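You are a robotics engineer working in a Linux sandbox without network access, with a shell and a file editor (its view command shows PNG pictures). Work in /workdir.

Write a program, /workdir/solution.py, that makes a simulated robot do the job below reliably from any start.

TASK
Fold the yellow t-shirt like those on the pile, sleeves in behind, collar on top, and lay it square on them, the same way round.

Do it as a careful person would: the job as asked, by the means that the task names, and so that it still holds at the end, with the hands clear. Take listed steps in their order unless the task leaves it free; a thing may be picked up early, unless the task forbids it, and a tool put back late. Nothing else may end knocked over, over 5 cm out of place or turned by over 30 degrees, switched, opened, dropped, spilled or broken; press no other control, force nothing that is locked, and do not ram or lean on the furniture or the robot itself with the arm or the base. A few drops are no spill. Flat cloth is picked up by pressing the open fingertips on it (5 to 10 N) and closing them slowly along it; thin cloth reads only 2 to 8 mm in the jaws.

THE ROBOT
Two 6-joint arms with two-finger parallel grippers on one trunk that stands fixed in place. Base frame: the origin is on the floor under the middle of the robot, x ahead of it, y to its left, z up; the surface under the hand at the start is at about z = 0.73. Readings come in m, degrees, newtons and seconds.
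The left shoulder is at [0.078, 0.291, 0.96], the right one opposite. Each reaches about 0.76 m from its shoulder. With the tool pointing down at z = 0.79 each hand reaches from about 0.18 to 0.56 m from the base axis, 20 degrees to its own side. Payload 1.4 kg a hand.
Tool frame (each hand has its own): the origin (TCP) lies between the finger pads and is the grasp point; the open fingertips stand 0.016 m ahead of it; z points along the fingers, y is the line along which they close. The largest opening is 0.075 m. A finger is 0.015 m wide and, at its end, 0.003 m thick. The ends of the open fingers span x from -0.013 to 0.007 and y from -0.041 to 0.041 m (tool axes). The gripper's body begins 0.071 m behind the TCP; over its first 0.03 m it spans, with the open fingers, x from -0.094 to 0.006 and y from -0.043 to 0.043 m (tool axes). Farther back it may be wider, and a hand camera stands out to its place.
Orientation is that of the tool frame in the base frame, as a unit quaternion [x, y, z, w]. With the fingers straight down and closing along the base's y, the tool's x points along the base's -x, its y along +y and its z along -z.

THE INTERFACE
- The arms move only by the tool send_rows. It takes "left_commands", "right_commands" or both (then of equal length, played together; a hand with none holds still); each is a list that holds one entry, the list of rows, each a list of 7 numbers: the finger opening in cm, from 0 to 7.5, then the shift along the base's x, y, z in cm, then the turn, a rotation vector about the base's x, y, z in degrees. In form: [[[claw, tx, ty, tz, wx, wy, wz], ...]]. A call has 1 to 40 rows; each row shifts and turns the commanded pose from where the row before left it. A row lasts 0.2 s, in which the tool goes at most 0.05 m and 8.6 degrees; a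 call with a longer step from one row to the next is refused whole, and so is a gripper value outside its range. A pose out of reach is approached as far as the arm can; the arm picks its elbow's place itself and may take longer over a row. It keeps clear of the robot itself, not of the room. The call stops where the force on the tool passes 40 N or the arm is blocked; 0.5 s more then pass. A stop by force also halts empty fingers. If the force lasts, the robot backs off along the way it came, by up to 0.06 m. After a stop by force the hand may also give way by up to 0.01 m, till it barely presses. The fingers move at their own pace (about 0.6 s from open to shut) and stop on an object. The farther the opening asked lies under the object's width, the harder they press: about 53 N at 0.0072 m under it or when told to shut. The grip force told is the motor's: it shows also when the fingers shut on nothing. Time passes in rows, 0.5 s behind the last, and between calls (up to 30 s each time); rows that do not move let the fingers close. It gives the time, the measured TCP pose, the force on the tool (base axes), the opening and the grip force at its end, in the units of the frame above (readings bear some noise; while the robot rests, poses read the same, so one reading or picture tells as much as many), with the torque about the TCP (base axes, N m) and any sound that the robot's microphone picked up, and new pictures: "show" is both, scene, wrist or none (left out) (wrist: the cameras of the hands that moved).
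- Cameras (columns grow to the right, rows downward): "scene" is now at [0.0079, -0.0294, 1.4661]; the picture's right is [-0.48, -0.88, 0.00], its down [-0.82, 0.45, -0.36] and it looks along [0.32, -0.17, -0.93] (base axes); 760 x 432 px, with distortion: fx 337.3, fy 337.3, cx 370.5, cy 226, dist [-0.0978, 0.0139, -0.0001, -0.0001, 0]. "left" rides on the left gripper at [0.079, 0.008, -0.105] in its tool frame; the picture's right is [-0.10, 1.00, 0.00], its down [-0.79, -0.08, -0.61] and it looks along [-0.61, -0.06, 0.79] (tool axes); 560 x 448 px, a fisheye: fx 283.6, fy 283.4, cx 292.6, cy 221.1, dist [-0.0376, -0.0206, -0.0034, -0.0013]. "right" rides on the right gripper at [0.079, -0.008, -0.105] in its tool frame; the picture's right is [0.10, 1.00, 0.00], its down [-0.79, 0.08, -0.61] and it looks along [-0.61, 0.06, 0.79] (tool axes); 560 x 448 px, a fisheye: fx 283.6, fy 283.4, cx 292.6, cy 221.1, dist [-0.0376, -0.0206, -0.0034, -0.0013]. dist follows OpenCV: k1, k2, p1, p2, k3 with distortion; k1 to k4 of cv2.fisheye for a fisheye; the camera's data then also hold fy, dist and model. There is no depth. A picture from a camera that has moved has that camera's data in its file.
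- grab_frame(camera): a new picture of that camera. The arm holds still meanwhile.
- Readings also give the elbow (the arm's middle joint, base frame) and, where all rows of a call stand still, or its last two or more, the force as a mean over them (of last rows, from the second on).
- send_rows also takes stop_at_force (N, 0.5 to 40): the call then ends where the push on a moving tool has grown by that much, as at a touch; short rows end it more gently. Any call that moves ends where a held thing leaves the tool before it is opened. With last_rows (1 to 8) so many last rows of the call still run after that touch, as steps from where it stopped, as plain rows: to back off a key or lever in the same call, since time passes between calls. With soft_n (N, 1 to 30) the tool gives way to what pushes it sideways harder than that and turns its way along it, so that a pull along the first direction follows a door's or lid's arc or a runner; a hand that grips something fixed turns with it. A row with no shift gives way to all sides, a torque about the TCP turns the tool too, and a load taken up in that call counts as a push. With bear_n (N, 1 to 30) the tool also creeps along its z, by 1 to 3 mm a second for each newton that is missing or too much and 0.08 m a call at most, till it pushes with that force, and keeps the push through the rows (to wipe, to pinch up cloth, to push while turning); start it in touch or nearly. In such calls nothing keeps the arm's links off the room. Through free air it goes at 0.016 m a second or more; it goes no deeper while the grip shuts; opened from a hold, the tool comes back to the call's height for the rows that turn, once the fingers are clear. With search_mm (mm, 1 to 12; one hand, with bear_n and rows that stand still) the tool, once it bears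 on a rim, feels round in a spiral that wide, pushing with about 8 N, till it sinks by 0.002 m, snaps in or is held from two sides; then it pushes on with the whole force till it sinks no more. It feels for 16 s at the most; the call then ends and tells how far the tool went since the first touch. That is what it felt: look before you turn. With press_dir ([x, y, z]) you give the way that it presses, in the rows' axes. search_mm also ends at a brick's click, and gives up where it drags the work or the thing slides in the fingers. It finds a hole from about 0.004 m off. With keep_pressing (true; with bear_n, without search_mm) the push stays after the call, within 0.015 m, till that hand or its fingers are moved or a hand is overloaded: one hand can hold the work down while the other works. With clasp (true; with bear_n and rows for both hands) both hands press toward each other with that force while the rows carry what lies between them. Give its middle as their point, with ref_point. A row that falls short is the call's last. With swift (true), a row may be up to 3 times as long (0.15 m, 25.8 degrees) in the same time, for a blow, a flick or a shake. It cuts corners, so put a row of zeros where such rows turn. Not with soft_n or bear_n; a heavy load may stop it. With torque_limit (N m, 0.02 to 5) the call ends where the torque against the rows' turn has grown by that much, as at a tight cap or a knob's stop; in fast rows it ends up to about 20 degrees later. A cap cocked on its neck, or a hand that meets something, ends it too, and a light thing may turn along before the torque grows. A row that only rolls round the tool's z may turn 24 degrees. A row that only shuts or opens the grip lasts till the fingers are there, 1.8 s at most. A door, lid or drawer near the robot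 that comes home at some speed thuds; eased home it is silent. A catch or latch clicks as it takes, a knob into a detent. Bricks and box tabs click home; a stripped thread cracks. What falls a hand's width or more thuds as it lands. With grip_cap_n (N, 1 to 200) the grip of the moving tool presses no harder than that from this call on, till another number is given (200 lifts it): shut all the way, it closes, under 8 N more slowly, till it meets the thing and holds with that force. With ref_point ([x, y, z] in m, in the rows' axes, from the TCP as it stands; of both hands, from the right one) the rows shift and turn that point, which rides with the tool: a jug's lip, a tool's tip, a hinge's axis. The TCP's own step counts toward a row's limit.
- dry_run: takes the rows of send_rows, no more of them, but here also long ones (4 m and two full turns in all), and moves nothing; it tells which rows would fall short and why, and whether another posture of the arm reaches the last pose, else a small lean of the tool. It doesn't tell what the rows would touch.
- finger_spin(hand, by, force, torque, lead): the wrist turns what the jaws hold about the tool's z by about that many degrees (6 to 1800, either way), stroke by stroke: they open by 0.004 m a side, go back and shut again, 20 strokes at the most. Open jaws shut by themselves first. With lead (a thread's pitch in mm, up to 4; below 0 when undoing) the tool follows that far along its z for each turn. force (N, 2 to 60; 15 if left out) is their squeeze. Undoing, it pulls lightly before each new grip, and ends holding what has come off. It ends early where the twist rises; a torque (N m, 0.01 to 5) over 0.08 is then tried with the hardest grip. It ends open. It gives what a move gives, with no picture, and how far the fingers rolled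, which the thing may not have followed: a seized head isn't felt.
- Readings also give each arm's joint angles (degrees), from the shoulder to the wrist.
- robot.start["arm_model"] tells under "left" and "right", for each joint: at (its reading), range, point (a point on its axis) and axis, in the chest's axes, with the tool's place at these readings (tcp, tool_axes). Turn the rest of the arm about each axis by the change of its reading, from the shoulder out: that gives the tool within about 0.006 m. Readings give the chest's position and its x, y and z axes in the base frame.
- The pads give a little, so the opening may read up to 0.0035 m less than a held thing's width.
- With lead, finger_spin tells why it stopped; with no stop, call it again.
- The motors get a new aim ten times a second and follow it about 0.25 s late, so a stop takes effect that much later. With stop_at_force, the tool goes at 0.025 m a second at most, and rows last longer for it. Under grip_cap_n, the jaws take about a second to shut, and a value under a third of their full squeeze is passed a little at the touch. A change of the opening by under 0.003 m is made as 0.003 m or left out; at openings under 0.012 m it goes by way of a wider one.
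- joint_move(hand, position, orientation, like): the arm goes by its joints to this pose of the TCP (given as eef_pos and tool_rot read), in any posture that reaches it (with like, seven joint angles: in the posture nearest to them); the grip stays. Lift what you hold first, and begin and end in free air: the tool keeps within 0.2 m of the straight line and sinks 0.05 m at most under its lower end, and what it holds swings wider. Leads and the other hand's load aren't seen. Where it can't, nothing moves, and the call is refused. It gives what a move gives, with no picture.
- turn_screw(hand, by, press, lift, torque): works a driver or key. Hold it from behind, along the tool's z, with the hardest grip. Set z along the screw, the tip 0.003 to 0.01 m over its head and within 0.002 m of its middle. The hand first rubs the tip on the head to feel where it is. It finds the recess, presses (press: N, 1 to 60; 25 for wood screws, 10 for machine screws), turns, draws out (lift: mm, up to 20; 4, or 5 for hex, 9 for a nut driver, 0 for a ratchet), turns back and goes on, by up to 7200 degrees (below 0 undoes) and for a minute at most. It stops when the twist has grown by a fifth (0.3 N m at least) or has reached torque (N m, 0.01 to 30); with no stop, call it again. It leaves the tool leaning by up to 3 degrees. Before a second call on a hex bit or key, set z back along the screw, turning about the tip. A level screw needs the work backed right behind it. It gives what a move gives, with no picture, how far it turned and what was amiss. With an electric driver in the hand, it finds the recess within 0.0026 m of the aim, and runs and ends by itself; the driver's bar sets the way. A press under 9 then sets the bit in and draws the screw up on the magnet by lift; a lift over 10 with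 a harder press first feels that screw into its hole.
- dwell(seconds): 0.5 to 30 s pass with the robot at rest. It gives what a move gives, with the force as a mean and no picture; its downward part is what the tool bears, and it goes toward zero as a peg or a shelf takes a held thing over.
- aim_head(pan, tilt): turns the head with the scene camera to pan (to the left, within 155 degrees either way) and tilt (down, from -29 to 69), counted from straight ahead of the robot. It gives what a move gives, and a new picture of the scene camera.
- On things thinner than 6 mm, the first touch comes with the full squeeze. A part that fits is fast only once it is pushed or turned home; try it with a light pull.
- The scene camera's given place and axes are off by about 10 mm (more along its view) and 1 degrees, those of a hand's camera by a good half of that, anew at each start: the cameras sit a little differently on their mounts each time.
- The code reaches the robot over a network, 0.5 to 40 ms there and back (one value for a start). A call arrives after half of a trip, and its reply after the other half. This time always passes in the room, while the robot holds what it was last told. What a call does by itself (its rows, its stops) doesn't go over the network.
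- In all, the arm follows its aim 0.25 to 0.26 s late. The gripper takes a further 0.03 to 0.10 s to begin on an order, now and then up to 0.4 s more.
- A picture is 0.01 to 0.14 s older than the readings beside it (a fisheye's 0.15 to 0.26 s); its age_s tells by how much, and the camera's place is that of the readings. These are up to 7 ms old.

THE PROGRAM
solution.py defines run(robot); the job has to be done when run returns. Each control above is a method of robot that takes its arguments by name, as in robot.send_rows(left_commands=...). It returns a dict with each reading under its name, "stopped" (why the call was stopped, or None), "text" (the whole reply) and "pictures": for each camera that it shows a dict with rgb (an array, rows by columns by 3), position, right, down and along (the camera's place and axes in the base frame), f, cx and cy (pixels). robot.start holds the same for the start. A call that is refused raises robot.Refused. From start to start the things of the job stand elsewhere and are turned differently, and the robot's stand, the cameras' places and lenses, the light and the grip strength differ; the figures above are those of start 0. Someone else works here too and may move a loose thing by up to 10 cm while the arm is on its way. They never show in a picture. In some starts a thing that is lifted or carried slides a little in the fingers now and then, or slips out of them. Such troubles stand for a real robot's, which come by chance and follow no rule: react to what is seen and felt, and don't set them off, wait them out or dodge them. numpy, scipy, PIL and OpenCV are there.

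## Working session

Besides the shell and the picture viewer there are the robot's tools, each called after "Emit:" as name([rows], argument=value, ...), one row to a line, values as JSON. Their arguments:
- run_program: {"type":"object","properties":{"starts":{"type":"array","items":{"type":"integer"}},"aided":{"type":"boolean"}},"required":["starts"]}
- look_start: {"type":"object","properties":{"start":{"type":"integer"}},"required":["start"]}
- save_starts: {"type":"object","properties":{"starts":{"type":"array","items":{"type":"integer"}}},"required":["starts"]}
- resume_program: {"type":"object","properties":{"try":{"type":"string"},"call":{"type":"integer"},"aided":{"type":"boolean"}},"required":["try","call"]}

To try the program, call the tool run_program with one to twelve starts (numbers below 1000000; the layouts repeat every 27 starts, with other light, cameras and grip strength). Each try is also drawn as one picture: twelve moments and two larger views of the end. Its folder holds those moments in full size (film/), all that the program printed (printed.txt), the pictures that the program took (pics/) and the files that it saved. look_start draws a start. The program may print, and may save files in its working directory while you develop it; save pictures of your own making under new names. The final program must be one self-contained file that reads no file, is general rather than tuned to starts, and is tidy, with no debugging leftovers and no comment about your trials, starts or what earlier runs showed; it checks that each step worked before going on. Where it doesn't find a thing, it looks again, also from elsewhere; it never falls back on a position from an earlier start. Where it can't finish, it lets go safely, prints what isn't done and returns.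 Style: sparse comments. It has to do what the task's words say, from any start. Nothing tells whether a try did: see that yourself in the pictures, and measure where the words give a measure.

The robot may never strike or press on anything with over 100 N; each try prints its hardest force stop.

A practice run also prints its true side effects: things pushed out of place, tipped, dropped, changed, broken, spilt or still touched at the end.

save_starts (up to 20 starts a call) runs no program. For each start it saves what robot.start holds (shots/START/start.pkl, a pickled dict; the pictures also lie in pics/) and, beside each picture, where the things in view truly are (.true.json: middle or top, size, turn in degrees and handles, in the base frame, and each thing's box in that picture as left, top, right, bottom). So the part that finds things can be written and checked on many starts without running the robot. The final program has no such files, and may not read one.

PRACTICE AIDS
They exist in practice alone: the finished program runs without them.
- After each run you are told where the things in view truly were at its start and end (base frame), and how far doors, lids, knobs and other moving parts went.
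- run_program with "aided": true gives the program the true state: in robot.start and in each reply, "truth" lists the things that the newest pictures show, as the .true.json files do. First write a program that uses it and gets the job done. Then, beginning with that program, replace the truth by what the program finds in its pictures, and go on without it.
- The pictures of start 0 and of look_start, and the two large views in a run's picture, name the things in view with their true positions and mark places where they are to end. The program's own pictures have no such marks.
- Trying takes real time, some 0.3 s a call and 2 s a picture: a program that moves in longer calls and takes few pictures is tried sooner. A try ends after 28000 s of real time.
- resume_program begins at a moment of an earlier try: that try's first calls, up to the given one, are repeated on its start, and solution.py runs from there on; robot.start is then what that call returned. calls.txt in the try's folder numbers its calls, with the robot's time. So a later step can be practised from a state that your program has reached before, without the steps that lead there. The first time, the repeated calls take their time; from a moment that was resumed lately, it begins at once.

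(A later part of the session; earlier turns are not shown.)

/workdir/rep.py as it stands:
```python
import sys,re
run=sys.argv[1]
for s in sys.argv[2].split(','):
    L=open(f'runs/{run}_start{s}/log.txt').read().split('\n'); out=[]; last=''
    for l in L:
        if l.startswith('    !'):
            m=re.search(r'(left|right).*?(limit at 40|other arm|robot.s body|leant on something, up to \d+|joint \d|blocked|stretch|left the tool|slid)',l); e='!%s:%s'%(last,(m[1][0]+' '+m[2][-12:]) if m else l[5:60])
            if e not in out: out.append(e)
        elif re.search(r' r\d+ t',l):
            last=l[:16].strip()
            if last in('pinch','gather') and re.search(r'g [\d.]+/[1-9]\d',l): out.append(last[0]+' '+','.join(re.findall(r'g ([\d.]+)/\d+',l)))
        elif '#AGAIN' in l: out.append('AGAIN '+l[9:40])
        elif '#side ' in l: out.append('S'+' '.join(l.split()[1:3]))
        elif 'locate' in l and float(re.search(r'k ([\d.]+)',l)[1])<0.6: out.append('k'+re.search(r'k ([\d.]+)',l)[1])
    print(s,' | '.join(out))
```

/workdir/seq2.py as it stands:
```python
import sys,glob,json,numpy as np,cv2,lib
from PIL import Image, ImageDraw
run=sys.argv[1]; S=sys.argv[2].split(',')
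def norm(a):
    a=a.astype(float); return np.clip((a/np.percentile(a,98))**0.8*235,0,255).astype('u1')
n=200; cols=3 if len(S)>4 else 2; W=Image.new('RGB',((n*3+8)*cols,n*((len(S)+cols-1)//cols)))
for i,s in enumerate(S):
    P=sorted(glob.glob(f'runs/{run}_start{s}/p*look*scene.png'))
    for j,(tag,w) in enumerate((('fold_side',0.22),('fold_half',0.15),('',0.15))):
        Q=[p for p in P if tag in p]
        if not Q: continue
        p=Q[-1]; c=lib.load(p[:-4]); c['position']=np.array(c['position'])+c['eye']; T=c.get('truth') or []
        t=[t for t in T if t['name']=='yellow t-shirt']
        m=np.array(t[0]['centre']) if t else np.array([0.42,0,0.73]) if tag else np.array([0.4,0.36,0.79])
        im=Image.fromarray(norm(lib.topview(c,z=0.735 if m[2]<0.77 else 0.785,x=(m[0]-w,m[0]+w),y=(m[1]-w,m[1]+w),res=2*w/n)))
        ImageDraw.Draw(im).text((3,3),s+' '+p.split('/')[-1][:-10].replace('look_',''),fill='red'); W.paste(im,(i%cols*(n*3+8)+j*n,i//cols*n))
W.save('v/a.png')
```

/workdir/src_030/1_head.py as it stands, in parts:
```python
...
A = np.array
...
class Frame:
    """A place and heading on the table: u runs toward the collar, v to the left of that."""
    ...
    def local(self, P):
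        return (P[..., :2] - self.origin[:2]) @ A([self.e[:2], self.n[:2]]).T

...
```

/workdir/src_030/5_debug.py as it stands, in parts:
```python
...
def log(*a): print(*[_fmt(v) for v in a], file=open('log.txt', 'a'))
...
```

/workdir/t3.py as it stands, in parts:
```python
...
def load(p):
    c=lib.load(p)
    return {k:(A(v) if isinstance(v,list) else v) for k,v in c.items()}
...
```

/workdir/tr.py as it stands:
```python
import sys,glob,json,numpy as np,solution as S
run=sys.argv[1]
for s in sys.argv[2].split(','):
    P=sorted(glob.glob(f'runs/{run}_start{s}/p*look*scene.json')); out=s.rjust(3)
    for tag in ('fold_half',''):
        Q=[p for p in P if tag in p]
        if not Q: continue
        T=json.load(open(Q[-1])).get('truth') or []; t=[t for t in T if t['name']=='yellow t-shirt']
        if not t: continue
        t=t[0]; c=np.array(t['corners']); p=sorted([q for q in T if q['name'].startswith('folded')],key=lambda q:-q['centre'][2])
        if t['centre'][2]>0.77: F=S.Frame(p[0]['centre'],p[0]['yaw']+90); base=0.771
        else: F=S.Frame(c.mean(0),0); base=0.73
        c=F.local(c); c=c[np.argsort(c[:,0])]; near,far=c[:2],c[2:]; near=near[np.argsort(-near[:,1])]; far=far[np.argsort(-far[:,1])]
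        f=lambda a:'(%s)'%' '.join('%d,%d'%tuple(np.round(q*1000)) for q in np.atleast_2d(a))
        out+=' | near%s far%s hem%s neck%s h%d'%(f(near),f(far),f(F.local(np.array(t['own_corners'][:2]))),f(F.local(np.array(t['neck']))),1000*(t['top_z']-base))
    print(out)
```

Emit:
run_program(starts=[0,1,6,8,9,12,13,17,22,24,25,26], aided=true)

```text
start 0: the program ran to its end; ended at 137 s after 48 calls; force stops 0; side effects: none; picture: runs/031_start0/film.png
truly, at the start (base frame, m): yellow t-shirt middle [0.416, -0.025, 0.732], its own corners (two of the hem, then the upper outer ends) [[0.218, 0.134, 0.732], [0.204, -0.167, 0.732], [0.507, -0.26, 0.733], [0.527, 0.2, 0.733]], the middle of its top edge [0.596, -0.033, 0.732], 100% lying open; checked towel middle [0.256, -0.441, 0.752], its own corners [[0.225, -0.335, 0.731], [0.184, -0.404, 0.731], [0.321, -0.559, 0.731], [0.336, -0.385, 0.737]], 22% lying open; folded yellow t-shirt middle [0.483, 0.358, 0.76], turned -74.0 degrees; folded yellow t-shirt middle [0.475, 0.364, 0.74], turned -77.0 degrees; teal tray middle [0.522, -0.46, 0.742], turned -90.0 degrees
truly, at the end (base frame, m): yellow t-shirt middle [0.48, 0.33, 0.79], its own corners (two of the hem, then the upper outer ends) [[0.491, 0.375, 0.783], [0.526, 0.327, 0.782], [0.53, 0.384, 0.788], [0.526, 0.329, 0.772]], the middle of its top edge [0.549, 0.343, 0.772], 24% lying open; checked towel middle [0.256, -0.441, 0.752], its own corners [[0.225, -0.335, 0.731], [0.184, -0.404, 0.731], [0.321, -0.559, 0.731], [0.336, -0.385, 0.737]], 22% lying open; folded yellow t-shirt middle [0.496, 0.323, 0.76], turned -72.0 degrees; folded yellow t-shirt middle [0.488, 0.329, 0.74], turned -75.0 degrees; teal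 tray middle [0.522, -0.46, 0.742], turned -90.0 degrees
truly, parts that move: second window handle turns from 0 (shut) to 90 (open) degrees: 0 at the start, 0 to 0 on the way, 0 at the end

start 1: the program ran to its end; ended at 122 s after 44 calls; force stops 0; side effects: none; picture: runs/031_start1/film.png
truly, at the start (base frame, m): yellow t-shirt middle [0.476, -0.083, 0.732], its own corners (two of the hem, then the upper outer ends) [[0.302, 0.103, 0.732], [0.247, -0.194, 0.732], [0.533, -0.328, 0.733], [0.617, 0.125, 0.733]], the middle of its top edge [0.653, -0.116, 0.732], 100% lying open; checked towel middle [0.357, -0.491, 0.752], its own corners [[0.325, -0.385, 0.731], [0.284, -0.454, 0.731], [0.421, -0.608, 0.731], [0.436, -0.435, 0.737]], 22% lying open; folded yellow t-shirt middle [0.499, 0.364, 0.76], turned -117.0 degrees; folded yellow t-shirt middle [0.49, 0.371, 0.74], turned -119.0 degrees
truly, at the end (base frame, m): yellow t-shirt middle [0.494, 0.372, 0.785], its own corners (two of the hem, then the upper outer ends) [[0.568, 0.387, 0.779], [0.539, 0.321, 0.776], [0.537, 0.317, 0.779], [0.516, 0.356, 0.776]], the middle of its top edge [0.583, 0.319, 0.772], 29% lying open; folded yellow t-shirt middle [0.496, 0.356, 0.76], turned -118.0 degrees; checked towel middle [0.357, -0.491, 0.752], its own corners [[0.325, -0.385, 0.731], [0.284, -0.454, 0.731], [0.421, -0.608, 0.731], [0.436, -0.435, 0.737]], 22% lying open; folded yellow t-shirt middle [0.488, 0.365, 0.74], turned -121.0 degrees
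truly, parts that move: door lever turns from 0 (shut) to 40 (open) degrees: -0 at the start, -0 to -0 on the way, -0 at the end

start 6: the program ran to its end; ended at 152 s after 52 calls; force stops 0; side effects: none; picture: runs/031_start6/film.png
truly, at the start (base frame, m): yellow t-shirt middle [0.382, 0.021, 0.732], its own corners (two of the hem, then the upper outer ends) [[0.18, 0.176, 0.732], [0.174, -0.125, 0.733], [0.478, -0.212, 0.733], [0.488, 0.249, 0.733]], the middle of its top edge [0.562, 0.017, 0.732], 100% lying open; checked towel middle [0.257, -0.391, 0.752], its own corners [[0.225, -0.285, 0.731], [0.184, -0.354, 0.731], [0.321, -0.508, 0.731], [0.336, -0.335, 0.737]], 22% lying open; folded yellow t-shirt middle [0.408, 0.45, 0.76], turned -84.0 degrees; folded yellow t-shirt middle [0.401, 0.457, 0.74], turned -87.0 degrees; teal tray middle [0.522, -0.41, 0.742], turned -90.0 degrees
truly, at the end (base frame, m): yellow t-shirt middle [0.401, 0.435, 0.788], its own corners (two of the hem, then the upper outer ends) [[0.448, 0.45, 0.774], [0.458, 0.397, 0.777], [0.454, 0.466, 0.773], [0.463, 0.417, 0.781]], the middle of its top edge [0.496, 0.438, 0.772], 25% lying open; folded yellow t-shirt middle [0.406, 0.427, 0.76], turned -84.0 degrees; folded yellow t-shirt middle [0.4, 0.432, 0.74], turned -86.0 degrees; checked towel middle [0.257, -0.391, 0.752], its own corners [[0.225, -0.285, 0.731], [0.184, -0.354, 0.731], [0.321, -0.508, 0.731], [0.336, -0.335, 0.737]], 22% lying open; teal tray middle [0.522, -0.41, 0.742], turned -90.0 degrees; second window handle middle [0.679, -0.194, 1.327], turned to 0.0 degrees (shut 0.0, open 90.0)
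truly, parts that move: second window handle turns from 0 (shut) to 90 (open) degrees: 0 at the start, 0 to 0 on the way, 0 at the end

start 8: the program ran to its end; ended at 145 s after 52 calls; force stops 0; side effects: none; picture: runs/031_start8/film.png
truly, at the start (base frame, m): yellow t-shirt middle [0.425, 0.026, 0.732], its own corners (two of the hem, then the upper outer ends) [[0.216, 0.171, 0.732], [0.224, -0.13, 0.732], [0.532, -0.201, 0.733], [0.519, 0.259, 0.733]], the middle of its top edge [0.605, 0.031, 0.732], 100% lying open; folded yellow t-shirt middle [0.388, 0.383, 0.76], turned -67.0 degrees; folded yellow t-shirt middle [0.38, 0.389, 0.74], turned -70.0 degrees; checked towel middle [0.256, -0.441, 0.752], its own corners [[0.225, -0.335, 0.731], [0.184, -0.404, 0.731], [0.321, -0.559, 0.731], [0.336, -0.385, 0.737]], 22% lying open; teal tray middle [0.522, -0.46, 0.742], turned -90.0 degrees
truly, at the end (base frame, m): yellow t-shirt middle [0.379, 0.358, 0.788], its own corners (two of the hem, then the upper outer ends) [[0.421, 0.43, 0.776], [0.453, 0.345, 0.777], [0.403, 0.39, 0.776], [0.422, 0.352, 0.783]], the middle of its top edge [0.462, 0.408, 0.772], 27% lying open; folded yellow t-shirt middle [0.394, 0.356, 0.76], turned -64.0 degrees; folded yellow t-shirt middle [0.392, 0.353, 0.74], turned -69.0 degrees; checked towel middle [0.256, -0.441, 0.752], its own corners [[0.225, -0.335, 0.731], [0.184, -0.404, 0.731], [0.321, -0.559, 0.731], [0.336, -0.385, 0.737]], 22% lying open; teal tray middle [0.522, -0.46, 0.742], turned -90.0 degrees

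start 9: the program ran to its end; ended at 135 s after 50 calls; force stops 0; side effects: none; picture: runs/031_start9/film.png
truly, at the start (base frame, m): yellow t-shirt middle [0.455, -0.098, 0.732], its own corners (two of the hem, then the upper outer ends) [[0.229, 0.019, 0.732], [0.275, -0.279, 0.732], [0.59, -0.31, 0.733], [0.519, 0.145, 0.733]], the middle of its top edge [0.633, -0.071, 0.732], 100% lying open; folded yellow t-shirt middle [0.529, 0.25, 0.76], turned -74.0 degrees; folded yellow t-shirt middle [0.521, 0.256, 0.74], turned -77.0 degrees; checked towel middle [0.306, -0.541, 0.752], its own corners [[0.275, -0.435, 0.731], [0.234, -0.504, 0.731], [0.371, -0.659, 0.731], [0.386, -0.485, 0.737]], 22% lying open
truly, at the end (base frame, m): yellow t-shirt middle [0.506, 0.229, 0.791], its own corners (two of the hem, then the upper outer ends) [[0.477, 0.125, 0.749], [0.546, 0.223, 0.784], [0.527, 0.235, 0.772], [0.476, 0.291, 0.772]], the middle of its top edge [0.566, 0.242, 0.772], 23% lying open; folded yellow t-shirt middle [0.529, 0.25, 0.76], turned -74.0 degrees; folded yellow t-shirt middle [0.521, 0.256, 0.74], turned -77.0 degrees; checked towel middle [0.306, -0.541, 0.752], its own corners [[0.275, -0.435, 0.731], [0.234, -0.504, 0.731], [0.371, -0.659, 0.731], [0.386, -0.485, 0.737]], 22% lying open; second window handle middle [0.728, -0.344, 1.327], turned to 0.0 degrees (shut 0.0, open 90.0)
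truly, parts that move: second window handle turns from 0 (shut) to 90 (open) degrees: 0 at the start, 0 to 0 on the way, 0 at the end

start 12: the program ran to its end; ended at 160 s after 55 calls; force stops 0; side effects: none; picture: runs/031_start12/film.png
truly, at the start (base frame, m): yellow t-shirt middle [0.406, 0.053, 0.732], its own corners (two of the hem, then the upper outer ends) [[0.195, 0.195, 0.732], [0.208, -0.106, 0.732], [0.517, -0.173, 0.733], [0.497, 0.287, 0.733]], the middle of its top edge [0.586, 0.061, 0.732], 100% lying open; checked towel middle [0.256, -0.341, 0.752], its own corners [[0.225, -0.235, 0.731], [0.184, -0.304, 0.731], [0.321, -0.459, 0.731], [0.336, -0.285, 0.737]], 22% lying open; folded yellow t-shirt middle [0.414, 0.509, 0.76], turned -110.0 degrees; folded yellow t-shirt middle [0.406, 0.515, 0.74], turned -113.0 degrees
truly, at the end (base frame, m): yellow t-shirt middle [0.391, 0.475, 0.787], its own corners (two of the hem, then the upper outer ends) [[0.488, 0.485, 0.777], [0.444, 0.42, 0.775], [0.444, 0.478, 0.776], [0.423, 0.433, 0.793]], the middle of its top edge [0.484, 0.443, 0.772], 27% lying open; checked towel middle [0.256, -0.341, 0.752], its own corners [[0.225, -0.235, 0.731], [0.184, -0.304, 0.731], [0.321, -0.459, 0.731], [0.336, -0.285, 0.737]], 22% lying open; folded yellow t-shirt middle [0.4, 0.466, 0.76], turned -114.0 degrees; folded yellow t-shirt middle [0.392, 0.471, 0.74], turned -116.0 degrees; teal tray middle [0.522, -0.36, 0.742], turned -90.0 degrees; second window handle middle [0.679, -0.144, 1.327], turned to 0.0 degrees (shut 0.0, open 90.0)
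truly, parts that move: second window handle turns from 0 (shut) to 90 (open) degrees: 0 at the start, 0 to 0 on the way, 0 at the end

start 13: the program ran to its end; ended at 139 s after 51 calls; force stops 0; side effects: none; picture: runs/031_start13/film.png
truly, at the start (base frame, m): yellow t-shirt middle [0.381, -0.046, 0.732], its own corners (two of the hem, then the upper outer ends) [[0.178, 0.107, 0.732], [0.174, -0.194, 0.733], [0.479, -0.278, 0.733], [0.485, 0.183, 0.733]], the middle of its top edge [0.561, -0.048, 0.732], 100% lying open; checked towel middle [0.306, -0.441, 0.752], its own corners [[0.275, -0.335, 0.731], [0.234, -0.404, 0.731], [0.371, -0.559, 0.731], [0.386, -0.385, 0.737]], 22% lying open; folded yellow t-shirt middle [0.394, 0.434, 0.76], turned -121.0 degrees; folded yellow t-shirt middle [0.385, 0.444, 0.74], turned -124.0 degrees; teal tray middle [0.572, -0.46, 0.742], turned -90.0 degrees
truly, at the end (base frame, m): yellow t-shirt middle [0.379, 0.452, 0.789], its own corners (two of the hem, then the upper outer ends) [[0.47, 0.47, 0.778], [0.386, 0.421, 0.778], [0.406, 0.413, 0.772], [0.458, 0.427, 0.772]], the middle of its top edge [0.447, 0.37, 0.772], 27% lying open; folded yellow t-shirt middle [0.392, 0.428, 0.76], turned -121.0 degrees; checked towel middle [0.306, -0.441, 0.752], its own corners [[0.275, -0.335, 0.731], [0.234, -0.404, 0.731], [0.371, -0.559, 0.731], [0.386, -0.385, 0.737]], 22% lying open; folded yellow t-shirt middle [0.383, 0.439, 0.74], turned -124.0 degrees; teal tray middle [0.572, -0.46, 0.742], turned -90.0 degrees; second window handle middle [0.729, -0.244, 1.327], turned to 0.0 degrees (shut 0.0, open 90.0)
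truly, parts that move: second window handle turns from 0 (shut) to 90 (open) degrees: 0 at the start, 0 to 0 on the way, 0 at the end

start 17: the program ran to its end; ended at 154 s after 52 calls; force stops 0; side effects: none; picture: runs/031_start17/film.png
truly, at the start (base frame, m): yellow t-shirt middle [0.472, 0.069, 0.732], its own corners (two of the hem, then the upper outer ends) [[0.259, 0.208, 0.732], [0.276, -0.093, 0.732], [0.586, -0.155, 0.733], [0.559, 0.305, 0.733]], the middle of its top edge [0.652, 0.079, 0.732], 100% lying open; checked towel middle [0.356, -0.392, 0.752], its own corners [[0.325, -0.285, 0.731], [0.284, -0.354, 0.731], [0.421, -0.509, 0.731], [0.436, -0.335, 0.737]], 22% lying open; folded yellow t-shirt middle [0.493, 0.47, 0.76], turned -100.0 degrees; folded yellow t-shirt middle [0.486, 0.476, 0.74], turned -103.0 degrees
truly, at the end (base frame, m): yellow t-shirt middle [0.478, 0.425, 0.786], its own corners (two of the hem, then the upper outer ends) [[0.446, 0.316, 0.743], [0.54, 0.392, 0.772], [0.55, 0.395, 0.78], [0.52, 0.478, 0.772]], the middle of its top edge [0.577, 0.464, 0.775], 29% lying open; checked towel middle [0.356, -0.392, 0.752], its own corners [[0.325, -0.285, 0.731], [0.284, -0.354, 0.731], [0.421, -0.509, 0.731], [0.436, -0.335, 0.737]], 22% lying open; folded yellow t-shirt middle [0.491, 0.439, 0.76], turned -108.0 degrees; folded yellow t-shirt middle [0.481, 0.44, 0.74], turned -109.0 degrees; teal tray middle [0.622, -0.41, 0.742], turned -90.0 degrees

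start 22: the program ran to its end; ended at 155 s after 58 calls; force stops 0; side effects: none; picture: runs/031_start22/film.png
truly, at the start (base frame, m): yellow t-shirt middle [0.494, -0.13, 0.732], its own corners (two of the hem, then the upper outer ends) [[0.302, 0.037, 0.732], [0.277, -0.263, 0.732], [0.576, -0.367, 0.733], [0.613, 0.092, 0.733]], the middle of its top edge [0.673, -0.144, 0.732], 100% lying open; checked towel middle [0.356, -0.542, 0.752], its own corners [[0.325, -0.435, 0.731], [0.284, -0.504, 0.731], [0.421, -0.659, 0.731], [0.436, -0.485, 0.737]], 22% lying open; folded yellow t-shirt middle [0.511, 0.274, 0.76], turned -58.0 degrees; folded yellow t-shirt middle [0.501, 0.273, 0.74], turned -60.0 degrees
truly, at the end (base frame, m): yellow t-shirt middle [0.495, 0.254, 0.79], its own corners (two of the hem, then the upper outer ends) [[0.477, 0.135, 0.745], [0.554, 0.256, 0.779], [0.535, 0.285, 0.772], [0.485, 0.293, 0.772]], the middle of its top edge [0.577, 0.296, 0.772], 27% lying open; folded yellow t-shirt middle [0.511, 0.273, 0.76], turned -58.0 degrees; folded yellow t-shirt middle [0.502, 0.272, 0.74], turned -61.0 degrees; checked towel middle [0.356, -0.542, 0.752], its own corners [[0.325, -0.435, 0.731], [0.284, -0.504, 0.731], [0.421, -0.659, 0.731], [0.436, -0.485, 0.737]], 22% lying open; door lever middle [0.089, 0.622, 1.021], turned to -0.0 degrees (shut 0.0, open 40.0)
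truly, parts that move: door lever turns from 0 (shut) to 40 (open) degrees: -0 at the start, -0 to -0 on the way, -0 at the end

start 24: the program ran to its end; ended at 172 s after 56 calls; force stops 2, the hardest at 41 N; side effects: tee pile was pushed out of place; picture: runs/031_start24/film.png
truly, at the start (base frame, m): yellow t-shirt middle [0.424, 0.062, 0.732], its own corners (two of the hem, then the upper outer ends) [[0.242, 0.24, 0.732], [0.2, -0.058, 0.732], [0.491, -0.18, 0.733], [0.556, 0.276, 0.733]], the middle of its top edge [0.602, 0.037, 0.732], 100% lying open; folded yellow t-shirt middle [0.551, 0.469, 0.76], turned -88.0 degrees; checked towel middle [0.306, -0.391, 0.752], its own corners [[0.275, -0.285, 0.731], [0.234, -0.354, 0.731], [0.371, -0.509, 0.731], [0.386, -0.335, 0.737]], 22% lying open; folded yellow t-shirt middle [0.545, 0.473, 0.74], turned -90.0 degrees
truly, at the end (base frame, m): yellow t-shirt middle [0.59, 0.284, 0.79], its own corners (two of the hem, then the upper outer ends) [[0.638, 0.366, 0.775], [0.663, 0.262, 0.792], [0.656, 0.27, 0.792], [0.628, 0.294, 0.786]], the middle of its top edge [0.668, 0.284, 0.772], 24% lying open; checked towel middle [0.306, -0.391, 0.752], its own corners [[0.275, -0.285, 0.731], [0.234, -0.354, 0.731], [0.371, -0.509, 0.731], [0.386, -0.335, 0.737]], 22% lying open; folded yellow t-shirt middle [0.59, 0.282, 0.76], turned -72.0 degrees; folded yellow t-shirt middle [0.589, 0.293, 0.74], turned -71.0 degrees; teal tray middle [0.572, -0.41, 0.742], turned -90.0 degrees
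Not done: the shirt is not folded on the pile; an arm is held up on its way

start 25: the program ran to its end; ended at 133 s after 47 calls; force stops 0; side effects: none; picture: runs/031_start25/film.png
truly, at the start (base frame, m): yellow t-shirt middle [0.394, 0.031, 0.732], its own corners (two of the hem, then the upper outer ends) [[0.166, 0.144, 0.732], [0.217, -0.152, 0.732], [0.532, -0.179, 0.733], [0.454, 0.275, 0.733]], the middle of its top edge [0.571, 0.061, 0.732], 100% lying open; folded yellow t-shirt middle [0.331, 0.464, 0.76], turned -102.0 degrees; checked towel middle [0.256, -0.391, 0.752], its own corners [[0.225, -0.285, 0.731], [0.184, -0.354, 0.731], [0.321, -0.509, 0.731], [0.336, -0.335, 0.737]], 22% lying open; folded yellow t-shirt middle [0.323, 0.47, 0.74], turned -104.0 degrees
truly, at the end (base frame, m): yellow t-shirt middle [0.317, 0.457, 0.786], its own corners (two of the hem, then the upper outer ends) [[0.383, 0.488, 0.775], [0.376, 0.425, 0.777], [0.355, 0.464, 0.775], [0.351, 0.43, 0.792]], the middle of its top edge [0.413, 0.428, 0.772], 28% lying open; checked towel middle [0.256, -0.391, 0.752], its own corners [[0.225, -0.285, 0.731], [0.184, -0.354, 0.731], [0.321, -0.509, 0.731], [0.336, -0.335, 0.737]], 22% lying open; folded yellow t-shirt middle [0.329, 0.453, 0.76], turned -105.0 degrees; folded yellow t-shirt middle [0.322, 0.46, 0.74], turned -107.0 degrees; teal tray middle [0.522, -0.41, 0.742], turned -90.0 degrees; second window handle middle [0.679, -0.194, 1.327], turned to 0.0 degrees (shut 0.0, open 90.0)
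truly, parts that move: second window handle turns from 0 (shut) to 90 (open) degrees: 0 at the start, 0 to 0 on the way, 0 at the end

start 26: the program ran to its end; ended at 123 s after 44 calls; force stops 0; side effects: none; picture: runs/031_start26/film.png
truly, at the start (base frame, m): yellow t-shirt middle [0.406, -0.012, 0.732], its own corners (two of the hem, then the upper outer ends) [[0.201, 0.139, 0.732], [0.201, -0.162, 0.732], [0.506, -0.243, 0.733], [0.507, 0.218, 0.733]], the middle of its top edge [0.586, -0.013, 0.732], 100% lying open; folded yellow t-shirt middle [0.273, 0.429, 0.76], turned -83.0 degrees; folded yellow t-shirt middle [0.266, 0.435, 0.74], turned -86.0 degrees; checked towel middle [0.256, -0.441, 0.752], its own corners [[0.225, -0.335, 0.731], [0.184, -0.404, 0.731], [0.321, -0.559, 0.731], [0.336, -0.385, 0.737]], 22% lying open
truly, at the end (base frame, m): yellow t-shirt middle [0.259, 0.434, 0.786], its own corners (two of the hem, then the upper outer ends) [[0.331, 0.482, 0.772], [0.309, 0.403, 0.781], [0.316, 0.466, 0.786], [0.3, 0.399, 0.782]], the middle of its top edge [0.364, 0.434, 0.772], 28% lying open; folded yellow t-shirt middle [0.273, 0.426, 0.76], turned -84.0 degrees; checked towel middle [0.256, -0.441, 0.752], its own corners [[0.225, -0.335, 0.731], [0.184, -0.404, 0.731], [0.321, -0.559, 0.731], [0.336, -0.385, 0.737]], 22% lying open; folded yellow t-shirt middle [0.267, 0.433, 0.74], turned -87.0 degrees; teal tray middle [0.522, -0.46, 0.742], turned -90.0 degrees; second window handle middle [0.679, -0.244, 1.327], turned to 0.0 degrees (shut 0.0, open 90.0)
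truly, parts that move: door lever turns from 0 (shut) to 40 (open) degrees: -0 at the start, -0 to -0 on the way, -0 at the end; second window handle turns from 0 (shut) to 90 (open) degrees: 0 at the start, 0 to 0 on the way, 0 at the end
```

```bash
cd /workdir; S=0,1,6,8,9,12,13,17,22,24,25,26; python3 seq2.py 031 $S; python3 tr.py 031 $S; python3 rep.py 031 $S; python3 fl.py 031 $S; python3 ps.py 031
```

```text
  0 | near(-104,62 -90,-76) far(87,101 108,-88) hem(30,34 35,-24) neck(111,-1) h42 | near(-102,86 -95,-60) far(59,94 70,-75) hem(11,51 30,-5) neck(57,3) h51
  1 | near(-93,78 -94,-77) far(90,84 98,-85) hem(54,45 62,-35) neck(103,-12) h35 | near(-91,97 -96,-62) far(77,103 93,-67) hem(49,61 54,-11) neck(94,8) h42
  6 | near(-92,73 -94,-71) far(94,94 92,-95) hem(45,12 39,-48) neck(105,-1) h42 | near(-87,87 -87,-58) far(94,78 71,-70) hem(44,18 49,-35) neck(91,2) h48
  8 | near(-95,65 -89,-80) far(87,97 98,-82) hem(67,53 68,-40) neck(100,22) h39 | near(-102,80 -88,-69) far(73,93 74,-78) hem(57,55 48,-36) neck(84,17) h41
  9 | near(-92,66 -94,-80) far(82,100 106,-84) hem(54,11 49,-40) neck(109,-12) h37 | near(-94,42 -100,-103) far(31,92 56,-82) hem(-84,-106 9,-31) neck(33,-18) h51
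 12 | near(-90,69 -86,-82) far(79,97 98,-83) hem(76,61 73,-39) neck(95,13) h39 | near(-91,77 -87,-76) far(76,90 74,-81) hem(73,53 59,-24) neck(86,13) h41
 13 | near(-92,64 -81,-77) far(77,106 97,-92) hem(44,91 18,-6) neck(104,-16) h51 | near(-92,81 -115,-62) far(75,96 80,-75) hem(45,76 -2,-9) neck(77,-21) h52
 17 | near(-84,84 -87,-74) far(100,104 70,-114) hem(74,32 66,-50) neck(109,18) h43 | near(-89,2 -20,-138) far(71,102 80,-87) hem(-5,-131 61,-30) neck(74,50) h56
 22 | near(-82,86 -100,-77) far(83,95 100,-103) hem(69,27 44,-41) neck(106,-10) h33 | near(-111,41 -107,-99) far(65,90 58,-89) hem(-102,-99 27,-37) neck(68,-15) h49
 24 | near(-81,73 -94,-82) far(82,93 94,-85) hem(75,67 54,-31) neck(95,-2) h39 | near(-73,83 -75,-68) far(77,76 61,-102) hem(72,65 63,-42) neck(75,-22) h59
 25 | near(-97,71 -92,-79) far(90,89 99,-80) hem(50,48 63,-17) neck(100,5) h36 | near(-95,79 -94,-77) far(86,80 66,-88) hem(43,48 53,-15) neck(88,-2) h38
 26 | near(-91,71 -96,-73) far(93,89 93,-87) hem(67,53 41,-31) neck(103,3) h36 | near(-88,94 -112,-54) far(90,85 83,-77) hem(64,50 33,-27) neck(91,-2) h40
0 S1 right | p 4.0 | S-1 left | p 6.6,6.5 | g 6.3,7.6
1 S1 right | p 2.9 | p 3.6 | S-1 left | p 3.6 | p 3.2 | p 7.6,6.8 | g 6.1,6.1
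6 S-1 left | p 3.9 | p 4.2 | S1 right | p 4.2 | p 3.9 | p 7.2,7.5 | g 7.2,7.8
8 S-1 left | p 3.2 | S1 right | p 4.1 | p 4.6 | p 7.2,6.8 | g 6.3,7.5
9 S1 right | p 3.8 | p 3.8 | S-1 left | p 3.8 | p 3.4 | p 7.2,6.8 | g 3.8,7.6 | g 3.4 | g 2.3
12 S-1 left | p 4.2 | p 3.8 | S1 right | p 4.5 | p 3.5 | p 4.5,8.0 | p 7.0 | g 7.4,8.0
13 S1 right | p 4.1 | p 3.8 | S-1 left | p 4.0 | p 7.0,4.7 | p 4.9 | g 7.6,6.8
17 S-1 left | S1 right | p 8.6,5.9 | !stack:r stretch | g 6.4,8.1
22 S1 right | p 4.4 | p 3.9 | S-1 left | p 3.6 | !fold_side:l stretch | AGAIN an arm is held up on its way | S-1 left | p 4.9 | p 3.5 | p 6.9,7.0 | g 5.5,8.1 | g 3.6
24 S-1 left | p 2.6 | S1 right | p 6.9,7.6 | g 6.6,8.6 | !stack:r limit at 40 | !stack:r stretch | !push_pile: stopped in row 14 (left hand): the force on the tool p
25 S-1 left | S1 right | p 3.8 | p 7.8,7.6 | g 5.7,4.4 | g 7.1
26 S1 right | p 2.9 | p 4.0 | S-1 left | p 4.0 | p 2.9 | p 7.2,7.2 | g 7.2,7.9
  0  1 n060 f344 | hem L   7,  12 R   2,-150 slv L 298, -30 R 309,-232 h26 | hem L   0,  13 R  10,  19 slv L 292, -32 R 312,  20 h25 w 140 166 nk 375 2
  1  1 n028 f350 | hem L   6,  15 R   6,-148 slv L 308, -19 R 313,-228 h22 | hem L   0,  30 R   0, -17 slv L 277, -23 R 282,-101 h30 w 166 120 nk 362 -35
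  6 -1 n055 f343 | hem L   2, 150 R  17,  14 slv L 309, 229 R 318,  47 h23 | hem L   4,  -7 R   5,   2 slv L 294, -14 R 304,  41 h35 w 126 156 nk 368 2
  8 -1 n065 f349 | hem L   3, 149 R  35, -12 slv L 309, 228 R 306,  42 h24 | hem L  -4,   3 R  21, -25 slv L 293,  -5 R 290,  36 h27 w 142 136 nk 373 17
  9  1 n028 f335 | hem L   6,   8 R   7,-148 slv L 313, -35 R 311,-230 h22 | hem L   1,  19 R   4, -13 slv L 301,   9 R 287, -16 h30 w 152 150 nk 371 -26
 12 -1 n050 f338 | hem L   2, 150 R   6, -10 slv L 308, 230 R 301,  42 h21 | hem L  -5,  26 R   0, -18 slv L 287, -28 R 288,  35 h24 w 164 166 nk 375 -1
 13  1 n045 f350 | hem L   4,  24 R   2,-150 slv L 300, -66 R 309,-230 h20 | hem L  -3,  19 R  16,   5 slv L 289,  41 R 308,  -1 h36 w 150 150 nk 375 -6
 17 -1 n028 f350 | hem L   5, 149 R  17, -53 slv L 312, 232 R 314,  19 h28 | hem L  -3,  22 R   6, -53 slv L 288, -25 R 302,   3 h30 w 158 186 nk 374 18
 22  1 n028 f347 | hem L   6,  21 R   2,-150 slv L 310, -37 R 309,-230 h21 | hem L -10,  43 R  19,  -1 slv L 291, -30 R 316,  17 h25 w 154 174 nk 371 -7
 24 -1 n028 f349 | hem L   5, 149 R   7, -11 slv L 308, 229 R 301,  42 h20 | hem L  -2,  26 R  -1, -27 slv L 282,   4 R 289,  -4 h29 w 164 144 nk 374 -2
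 25 -1 n049 f341 | hem L   2, 150 R   5,  -7 slv L 309, 228 R 289,  17 h18 | hem L   4,  23 R   0, -20 slv L 294, -27 R 282,   9 h24 w 154 158 nk 376 5
 26  1 n046 f334 | hem L   6,  11 R   5,-149 slv L 297, -40 R 311,-231 h22 | hem L  -7,  17 R   0,  -9 slv L 284, -33 R 288,  34 h26 w 152 149 nk 371 -1
sidenear 25 ez 2.9±1.9 F 8.0±1.0
  F 6 4.1
  F 7 2.5 3.3 3.6 3.6 3.9 4.2 4.3
  F 8 2.9 2.9 4.0 4.1 4.1 4.3 4.5 4.8
  F 9 3.8 3.8 4.0 4.2 4.2 4.4 4.6 4.9
  F 10 4.3
sidefar 24 ez 1.0±6.4 F 8.6±1.4
  F 6 2.6 3.8
  F 7 3.5 3.6 3.6 4.0
  F 8 2.9 3.8 3.9 4.0 4.0 4.0
  F 9 3.2 3.8 3.8 4.2
  F 10 3.2 3.4 3.7 4.0 4.2 4.6
  F 11 3.5 3.9
half 24 ez 0.4±3.8 F 7.8±2.0
  F 4 7.5
  F 5 6.8 7.2
  F 6 4.7 6.5
  F 7 6.6 6.8 7.0 7.2 7.6
  F 8 4.5 5.9 6.9 7.6 7.6 7.8 8.6
  F 9 6.8 7.0 7.2
  F 10 6.9 7.2
  F 11 8.0
  F 13 7.2
gather 24 ez 7.5±3.3 F 6.2±1.3
  F 3 7.5
  F 4 3.8 6.3
  F 5 7.4 7.6
  F 6 6.1 6.3 6.4 6.6 7.2 7.2 7.6 7.6 7.9 8.1
  F 7 4.4 5.5 5.7 6.1 8.0
  F 8 6.8 7.8 8.1 8.6
```

View /workdir/v/a.png

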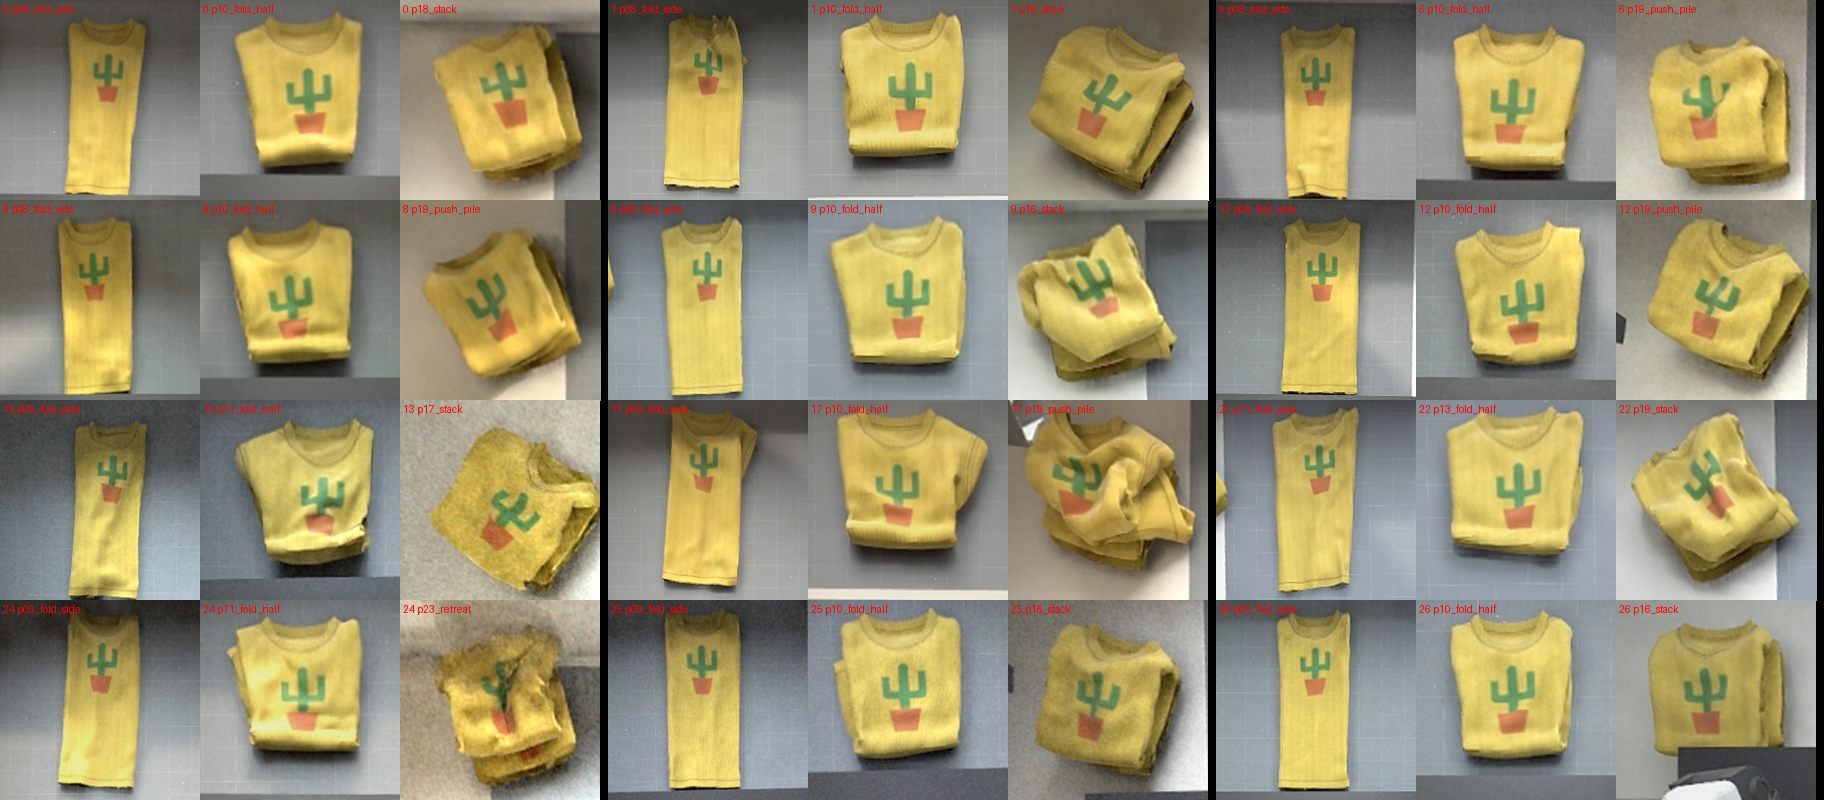

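```bash
cd /workdir && cat > air.py <<'E'
import sys,glob,json,re,numpy as np,solution as S
for run in sys.argv[1].split(','):
  for d in sorted(glob.glob(f'runs/{run}_start*'),key=lambda d:int(d.split('start')[1])):
    P=sorted(glob.glob(d+'/p*_stack_scene.json')); A=[p for p in P if 'look' not in p]; B=[p for p in P if 'look' in p]
    if not A or not B: continue
    T=json.load(open(A[-1]))['truth']; t=[t for t in T if t['name']=='yellow t-shirt']; p=sorted([q for q in T if q['name'].startswith('folded')],key=lambda q:-q['centre'][2])
    if not t: continue
    t=t[0]; F=S.Frame(p[0]['centre'],p[0]['yaw']+90); c=F.local(np.array(t['corners'])); c=c[np.argsort(c[:,0])]
    T2=json.load(open(B[-1]))['truth']; t2=[t for t in T2 if t['name']=='yellow t-shirt'][0]; p2=sorted([q for q in T2 if q['name'].startswith('folded')],key=lambda q:-q['centre'][2])
    c2=F.local(np.array(t2['corners'])); c2=c2[np.argsort(c2[:,0])]
    L=[l for l in open(d+'/log.txt') if l.startswith('stack')][-2]; m=re.findall(r'\((\S+ \S+ \S+)\) e(\S+)',L); r=lambda a:np.round(np.array(a)*1000).astype(int).tolist()
    print(d[5:].ljust(11),'air near',r(c[:2].mean(0)),'far',r(c[2:].mean(0)),'neck',r([*F.local(np.array(t['neck'])),t['neck'][2]-0.771]),'top',r(t['top_z']-0.771),'| end near',r(c2[:2].mean(0)),'far',r(c2[2:].mean(0)),'neck',r(F.local(np.array(t2['neck']))),'pile',r(F.local(np.array(p2[0]['centre']))),*[a+' '+b for a,b in m])
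E
python3 air.py 030,031
```

```text
030_start2  air near [-110, -3] far [44, -11] neck [55, -2, 86] top 131 | end near [-95, 1] far [81, -21] neck [90, -11] pile [2, -12] 7 11 -34 [-4,4,3] 8 29 70 [-3,5,12]
030_start3  air near [-118, 2] far [54, -12] neck [52, 6, 93] top 144 | end near [-98, 6] far [82, 2] neck [92, 8] pile [0, 0] 3 13 -33 [-1,8,8] 5 14 43 [-6,-1,-1]
030_start4  air near [-6, 0] far [121, 1] neck [123, 1, 42] top 153 | end near [-94, -4] far [69, -3] neck [95, -12] pile [0, 0] 5 0 -34 [1,2,-4] 6 0 35 [2,-2,7]
030_start5  air near [-35, -10] far [116, -9] neck [106, -10, 51] top 147 | end near [-83, -4] far [88, -7] neck [99, -16] pile [0, 0] -13 12 -35 [5,-2,4] -12 12 35 [4,0,9]
030_start7  air near [-93, -23] far [60, -18] neck [68, -15, 49] top 132 | end near [-100, -7] far [72, -17] neck [77, -14] pile [0, -1] -15 14 -31 [0,-2,6] -15 16 49 [-1,5,6]
030_start10 air near [2, -5] far [107, 18] neck [114, 30, 12] top 148 | end near [-74, -11] far [112, -1] neck [109, 26] pile [0, 0] -8 11 -32 [2,0,-2] -9 10 70 [12,2,24]
030_start14 air near [-101, -7] far [47, -13] neck [61, -12, 78] top 150 | end near [-87, -2] far [85, 0] neck [98, -16] pile [0, 0] -26 11 -26 [0,3,5] -26 12 48 [-2,0,10]
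030_start16 air near [-90, 1] far [55, 4] neck [71, -4, 49] top 137 | end near [-97, 1] far [83, 10] neck [83, -3] pile [0, 0] 7 11 -34 [-2,0,2] 7 12 35 [-1,6,1]
030_start18 air near [-39, 3] far [96, 0] neck [111, 6, 51] top 148 | end near [-92, 3] far [79, -1] neck [99, -8] pile [0, 0] 12 13 -31 [3,6,4] 14 21 49 [3,4,14]
030_start19 air near [36, -28] far [116, 22] neck [136, -3, 34] top 151 | end near [-79, -19] far [100, -27] neck [99, -1] pile [0, 0] 5 11 -34 [0,-1,-1] 7 18 75 [7,4,20]
030_start20 air near [-85, 10] far [79, -13] neck [85, 10, 54] top 140 | end near [-96, 14] far [78, 1] neck [91, 8] pile [0, -3] 10 10 -33 [0,-1,4] 10 13 43 [-2,7,5]
030_start21 air near [-40, 14] far [96, 4] neck [103, 31, 64] top 145 | end near [-87, 14] far [65, 12] neck [90, 19] pile [0, 0] 25 13 -34 [5,5,4] 26 4 78 [4,0,7]
031_start0  air near [-106, 20] far [20, 18] neck [36, 16, 44] top 140 | end near [-98, 9] far [66, 1] neck [57, -6] pile [1, -7] 19 13 -36 [3,1,6] 12 47 71 [1,1,12]
031_start1  air near [-93, 8] far [64, -23] neck [59, -3, 69] top 142 | end near [-92, 11] far [86, 8] neck [95, -2] pile [1, -8] -26 14 -14 [0,2,8] -25 17 69 [-1,2,5]
031_start6  air near [-94, 12] far [53, -18] neck [54, 10, 69] top 140 | end near [-87, 10] far [80, -4] neck [88, -6] pile [0, -5] 3 13 -34 [1,3,4] 0 32 74 [-1,0,8]
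031_start8  air near [-113, -7] far [31, -4] neck [49, 11, 74] top 139 | end near [-94, 2] far [69, -3] neck [83, 9] pile [0, -3] 23 13 -34 [0,3,3] 23 33 65 [-4,0,5]
031_start9  air near [-102, -37] far [34, -6] neck [25, -27, 39] top 127 | end near [-97, -31] far [43, 5] neck [33, -18] pile [0, 0] 15 11 -34 [-2,1,5] 14 33 63 [-1,2,8]
031_start12 air near [-107, -8] far [56, -19] neck [59, 13, 67] top 139 | end near [-87, -5] far [77, -7] neck [88, 1] pile [2, -8] -28 16 -29 [0,6,5] -29 9 77 [-3,2,10]
031_start13 air near [-112, 1] far [41, -1] neck [53, -20, 56] top 147 | end near [-102, 4] far [79, 5] neck [78, -28] pile [1, -6] -31 8 -25 [-3,3,3] -31 9 75 [-3,-1,7]
031_start17 air near [-82, 15] far [45, -59] neck [50, 34, 79] top 137 | end near [-55, -79] far [78, 11] neck [74, 49] pile [0, 0] -17 11 -20 [-5,9,11] -14 26 78 [-6,10,25]
031_start22 air near [-113, -31] far [21, 1] neck [33, 0, 54] top 131 | end near [-110, -30] far [61, 0] neck [68, -16] pile [-1, -1] 30 12 -33 [-3,-2,-3] 23 45 65 [-3,-2,5]
031_start24 air near [-100, 3] far [30, -5] neck [38, -16, 85] top 138 | end near [-74, 7] far [69, -13] neck [75, -22] pile [0, 0] 18 27 -49 [0,-1,17] 7 58 65 [-5,-3,12]
031_start25 air near [-106, 4] far [46, -6] neck [51, 9, 54] top 126 | end near [-94, -5] far [76, -19] neck [88, -18] pile [0, -11] -11 10 -33 [-3,3,2] -13 13 77 [1,2,10]
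031_start26 air near [-116, 4] far [56, -2] neck [52, 4, 69] top 141 | end near [-100, 19] far [87, -1] neck [91, -6] pile [0, -3] 4 -5 -32 [-4,5,4] 5 13 63 [-2,3,11]
```

```bash
cd /workdir && cat > ww.py <<'E'
import sys,glob
from PIL import Image, ImageDraw
# run starts tag index,index
run,S,tag,I=sys.argv[1],sys.argv[2].split(','),sys.argv[3],[int(i) for i in sys.argv[4].split(',')]
ims=[]
for s in S:
    for i in I:
        for h in (sys.argv[5].split(',') if len(sys.argv)>5 else ('left','right')):
            P=sorted(glob.glob(f'runs/{run}_start{s}/p??_{tag}_{h}.png')); im=Image.open(P[i]).resize((420,336)); ImageDraw.Draw(im).text((3,3),s+' '+P[i].split('/')[-1],fill='red'); ims.append(im)
W=Image.new('RGB',(1680,336*((len(ims)+3)//4)))
for k,im in enumerate(ims): W.paste(im,(k%4*420,k//4*336))
W.save('v/b.png')
E
python3 ww.py 031 0,25,6,8 stack -2,-1
```

```text
(no output)
```

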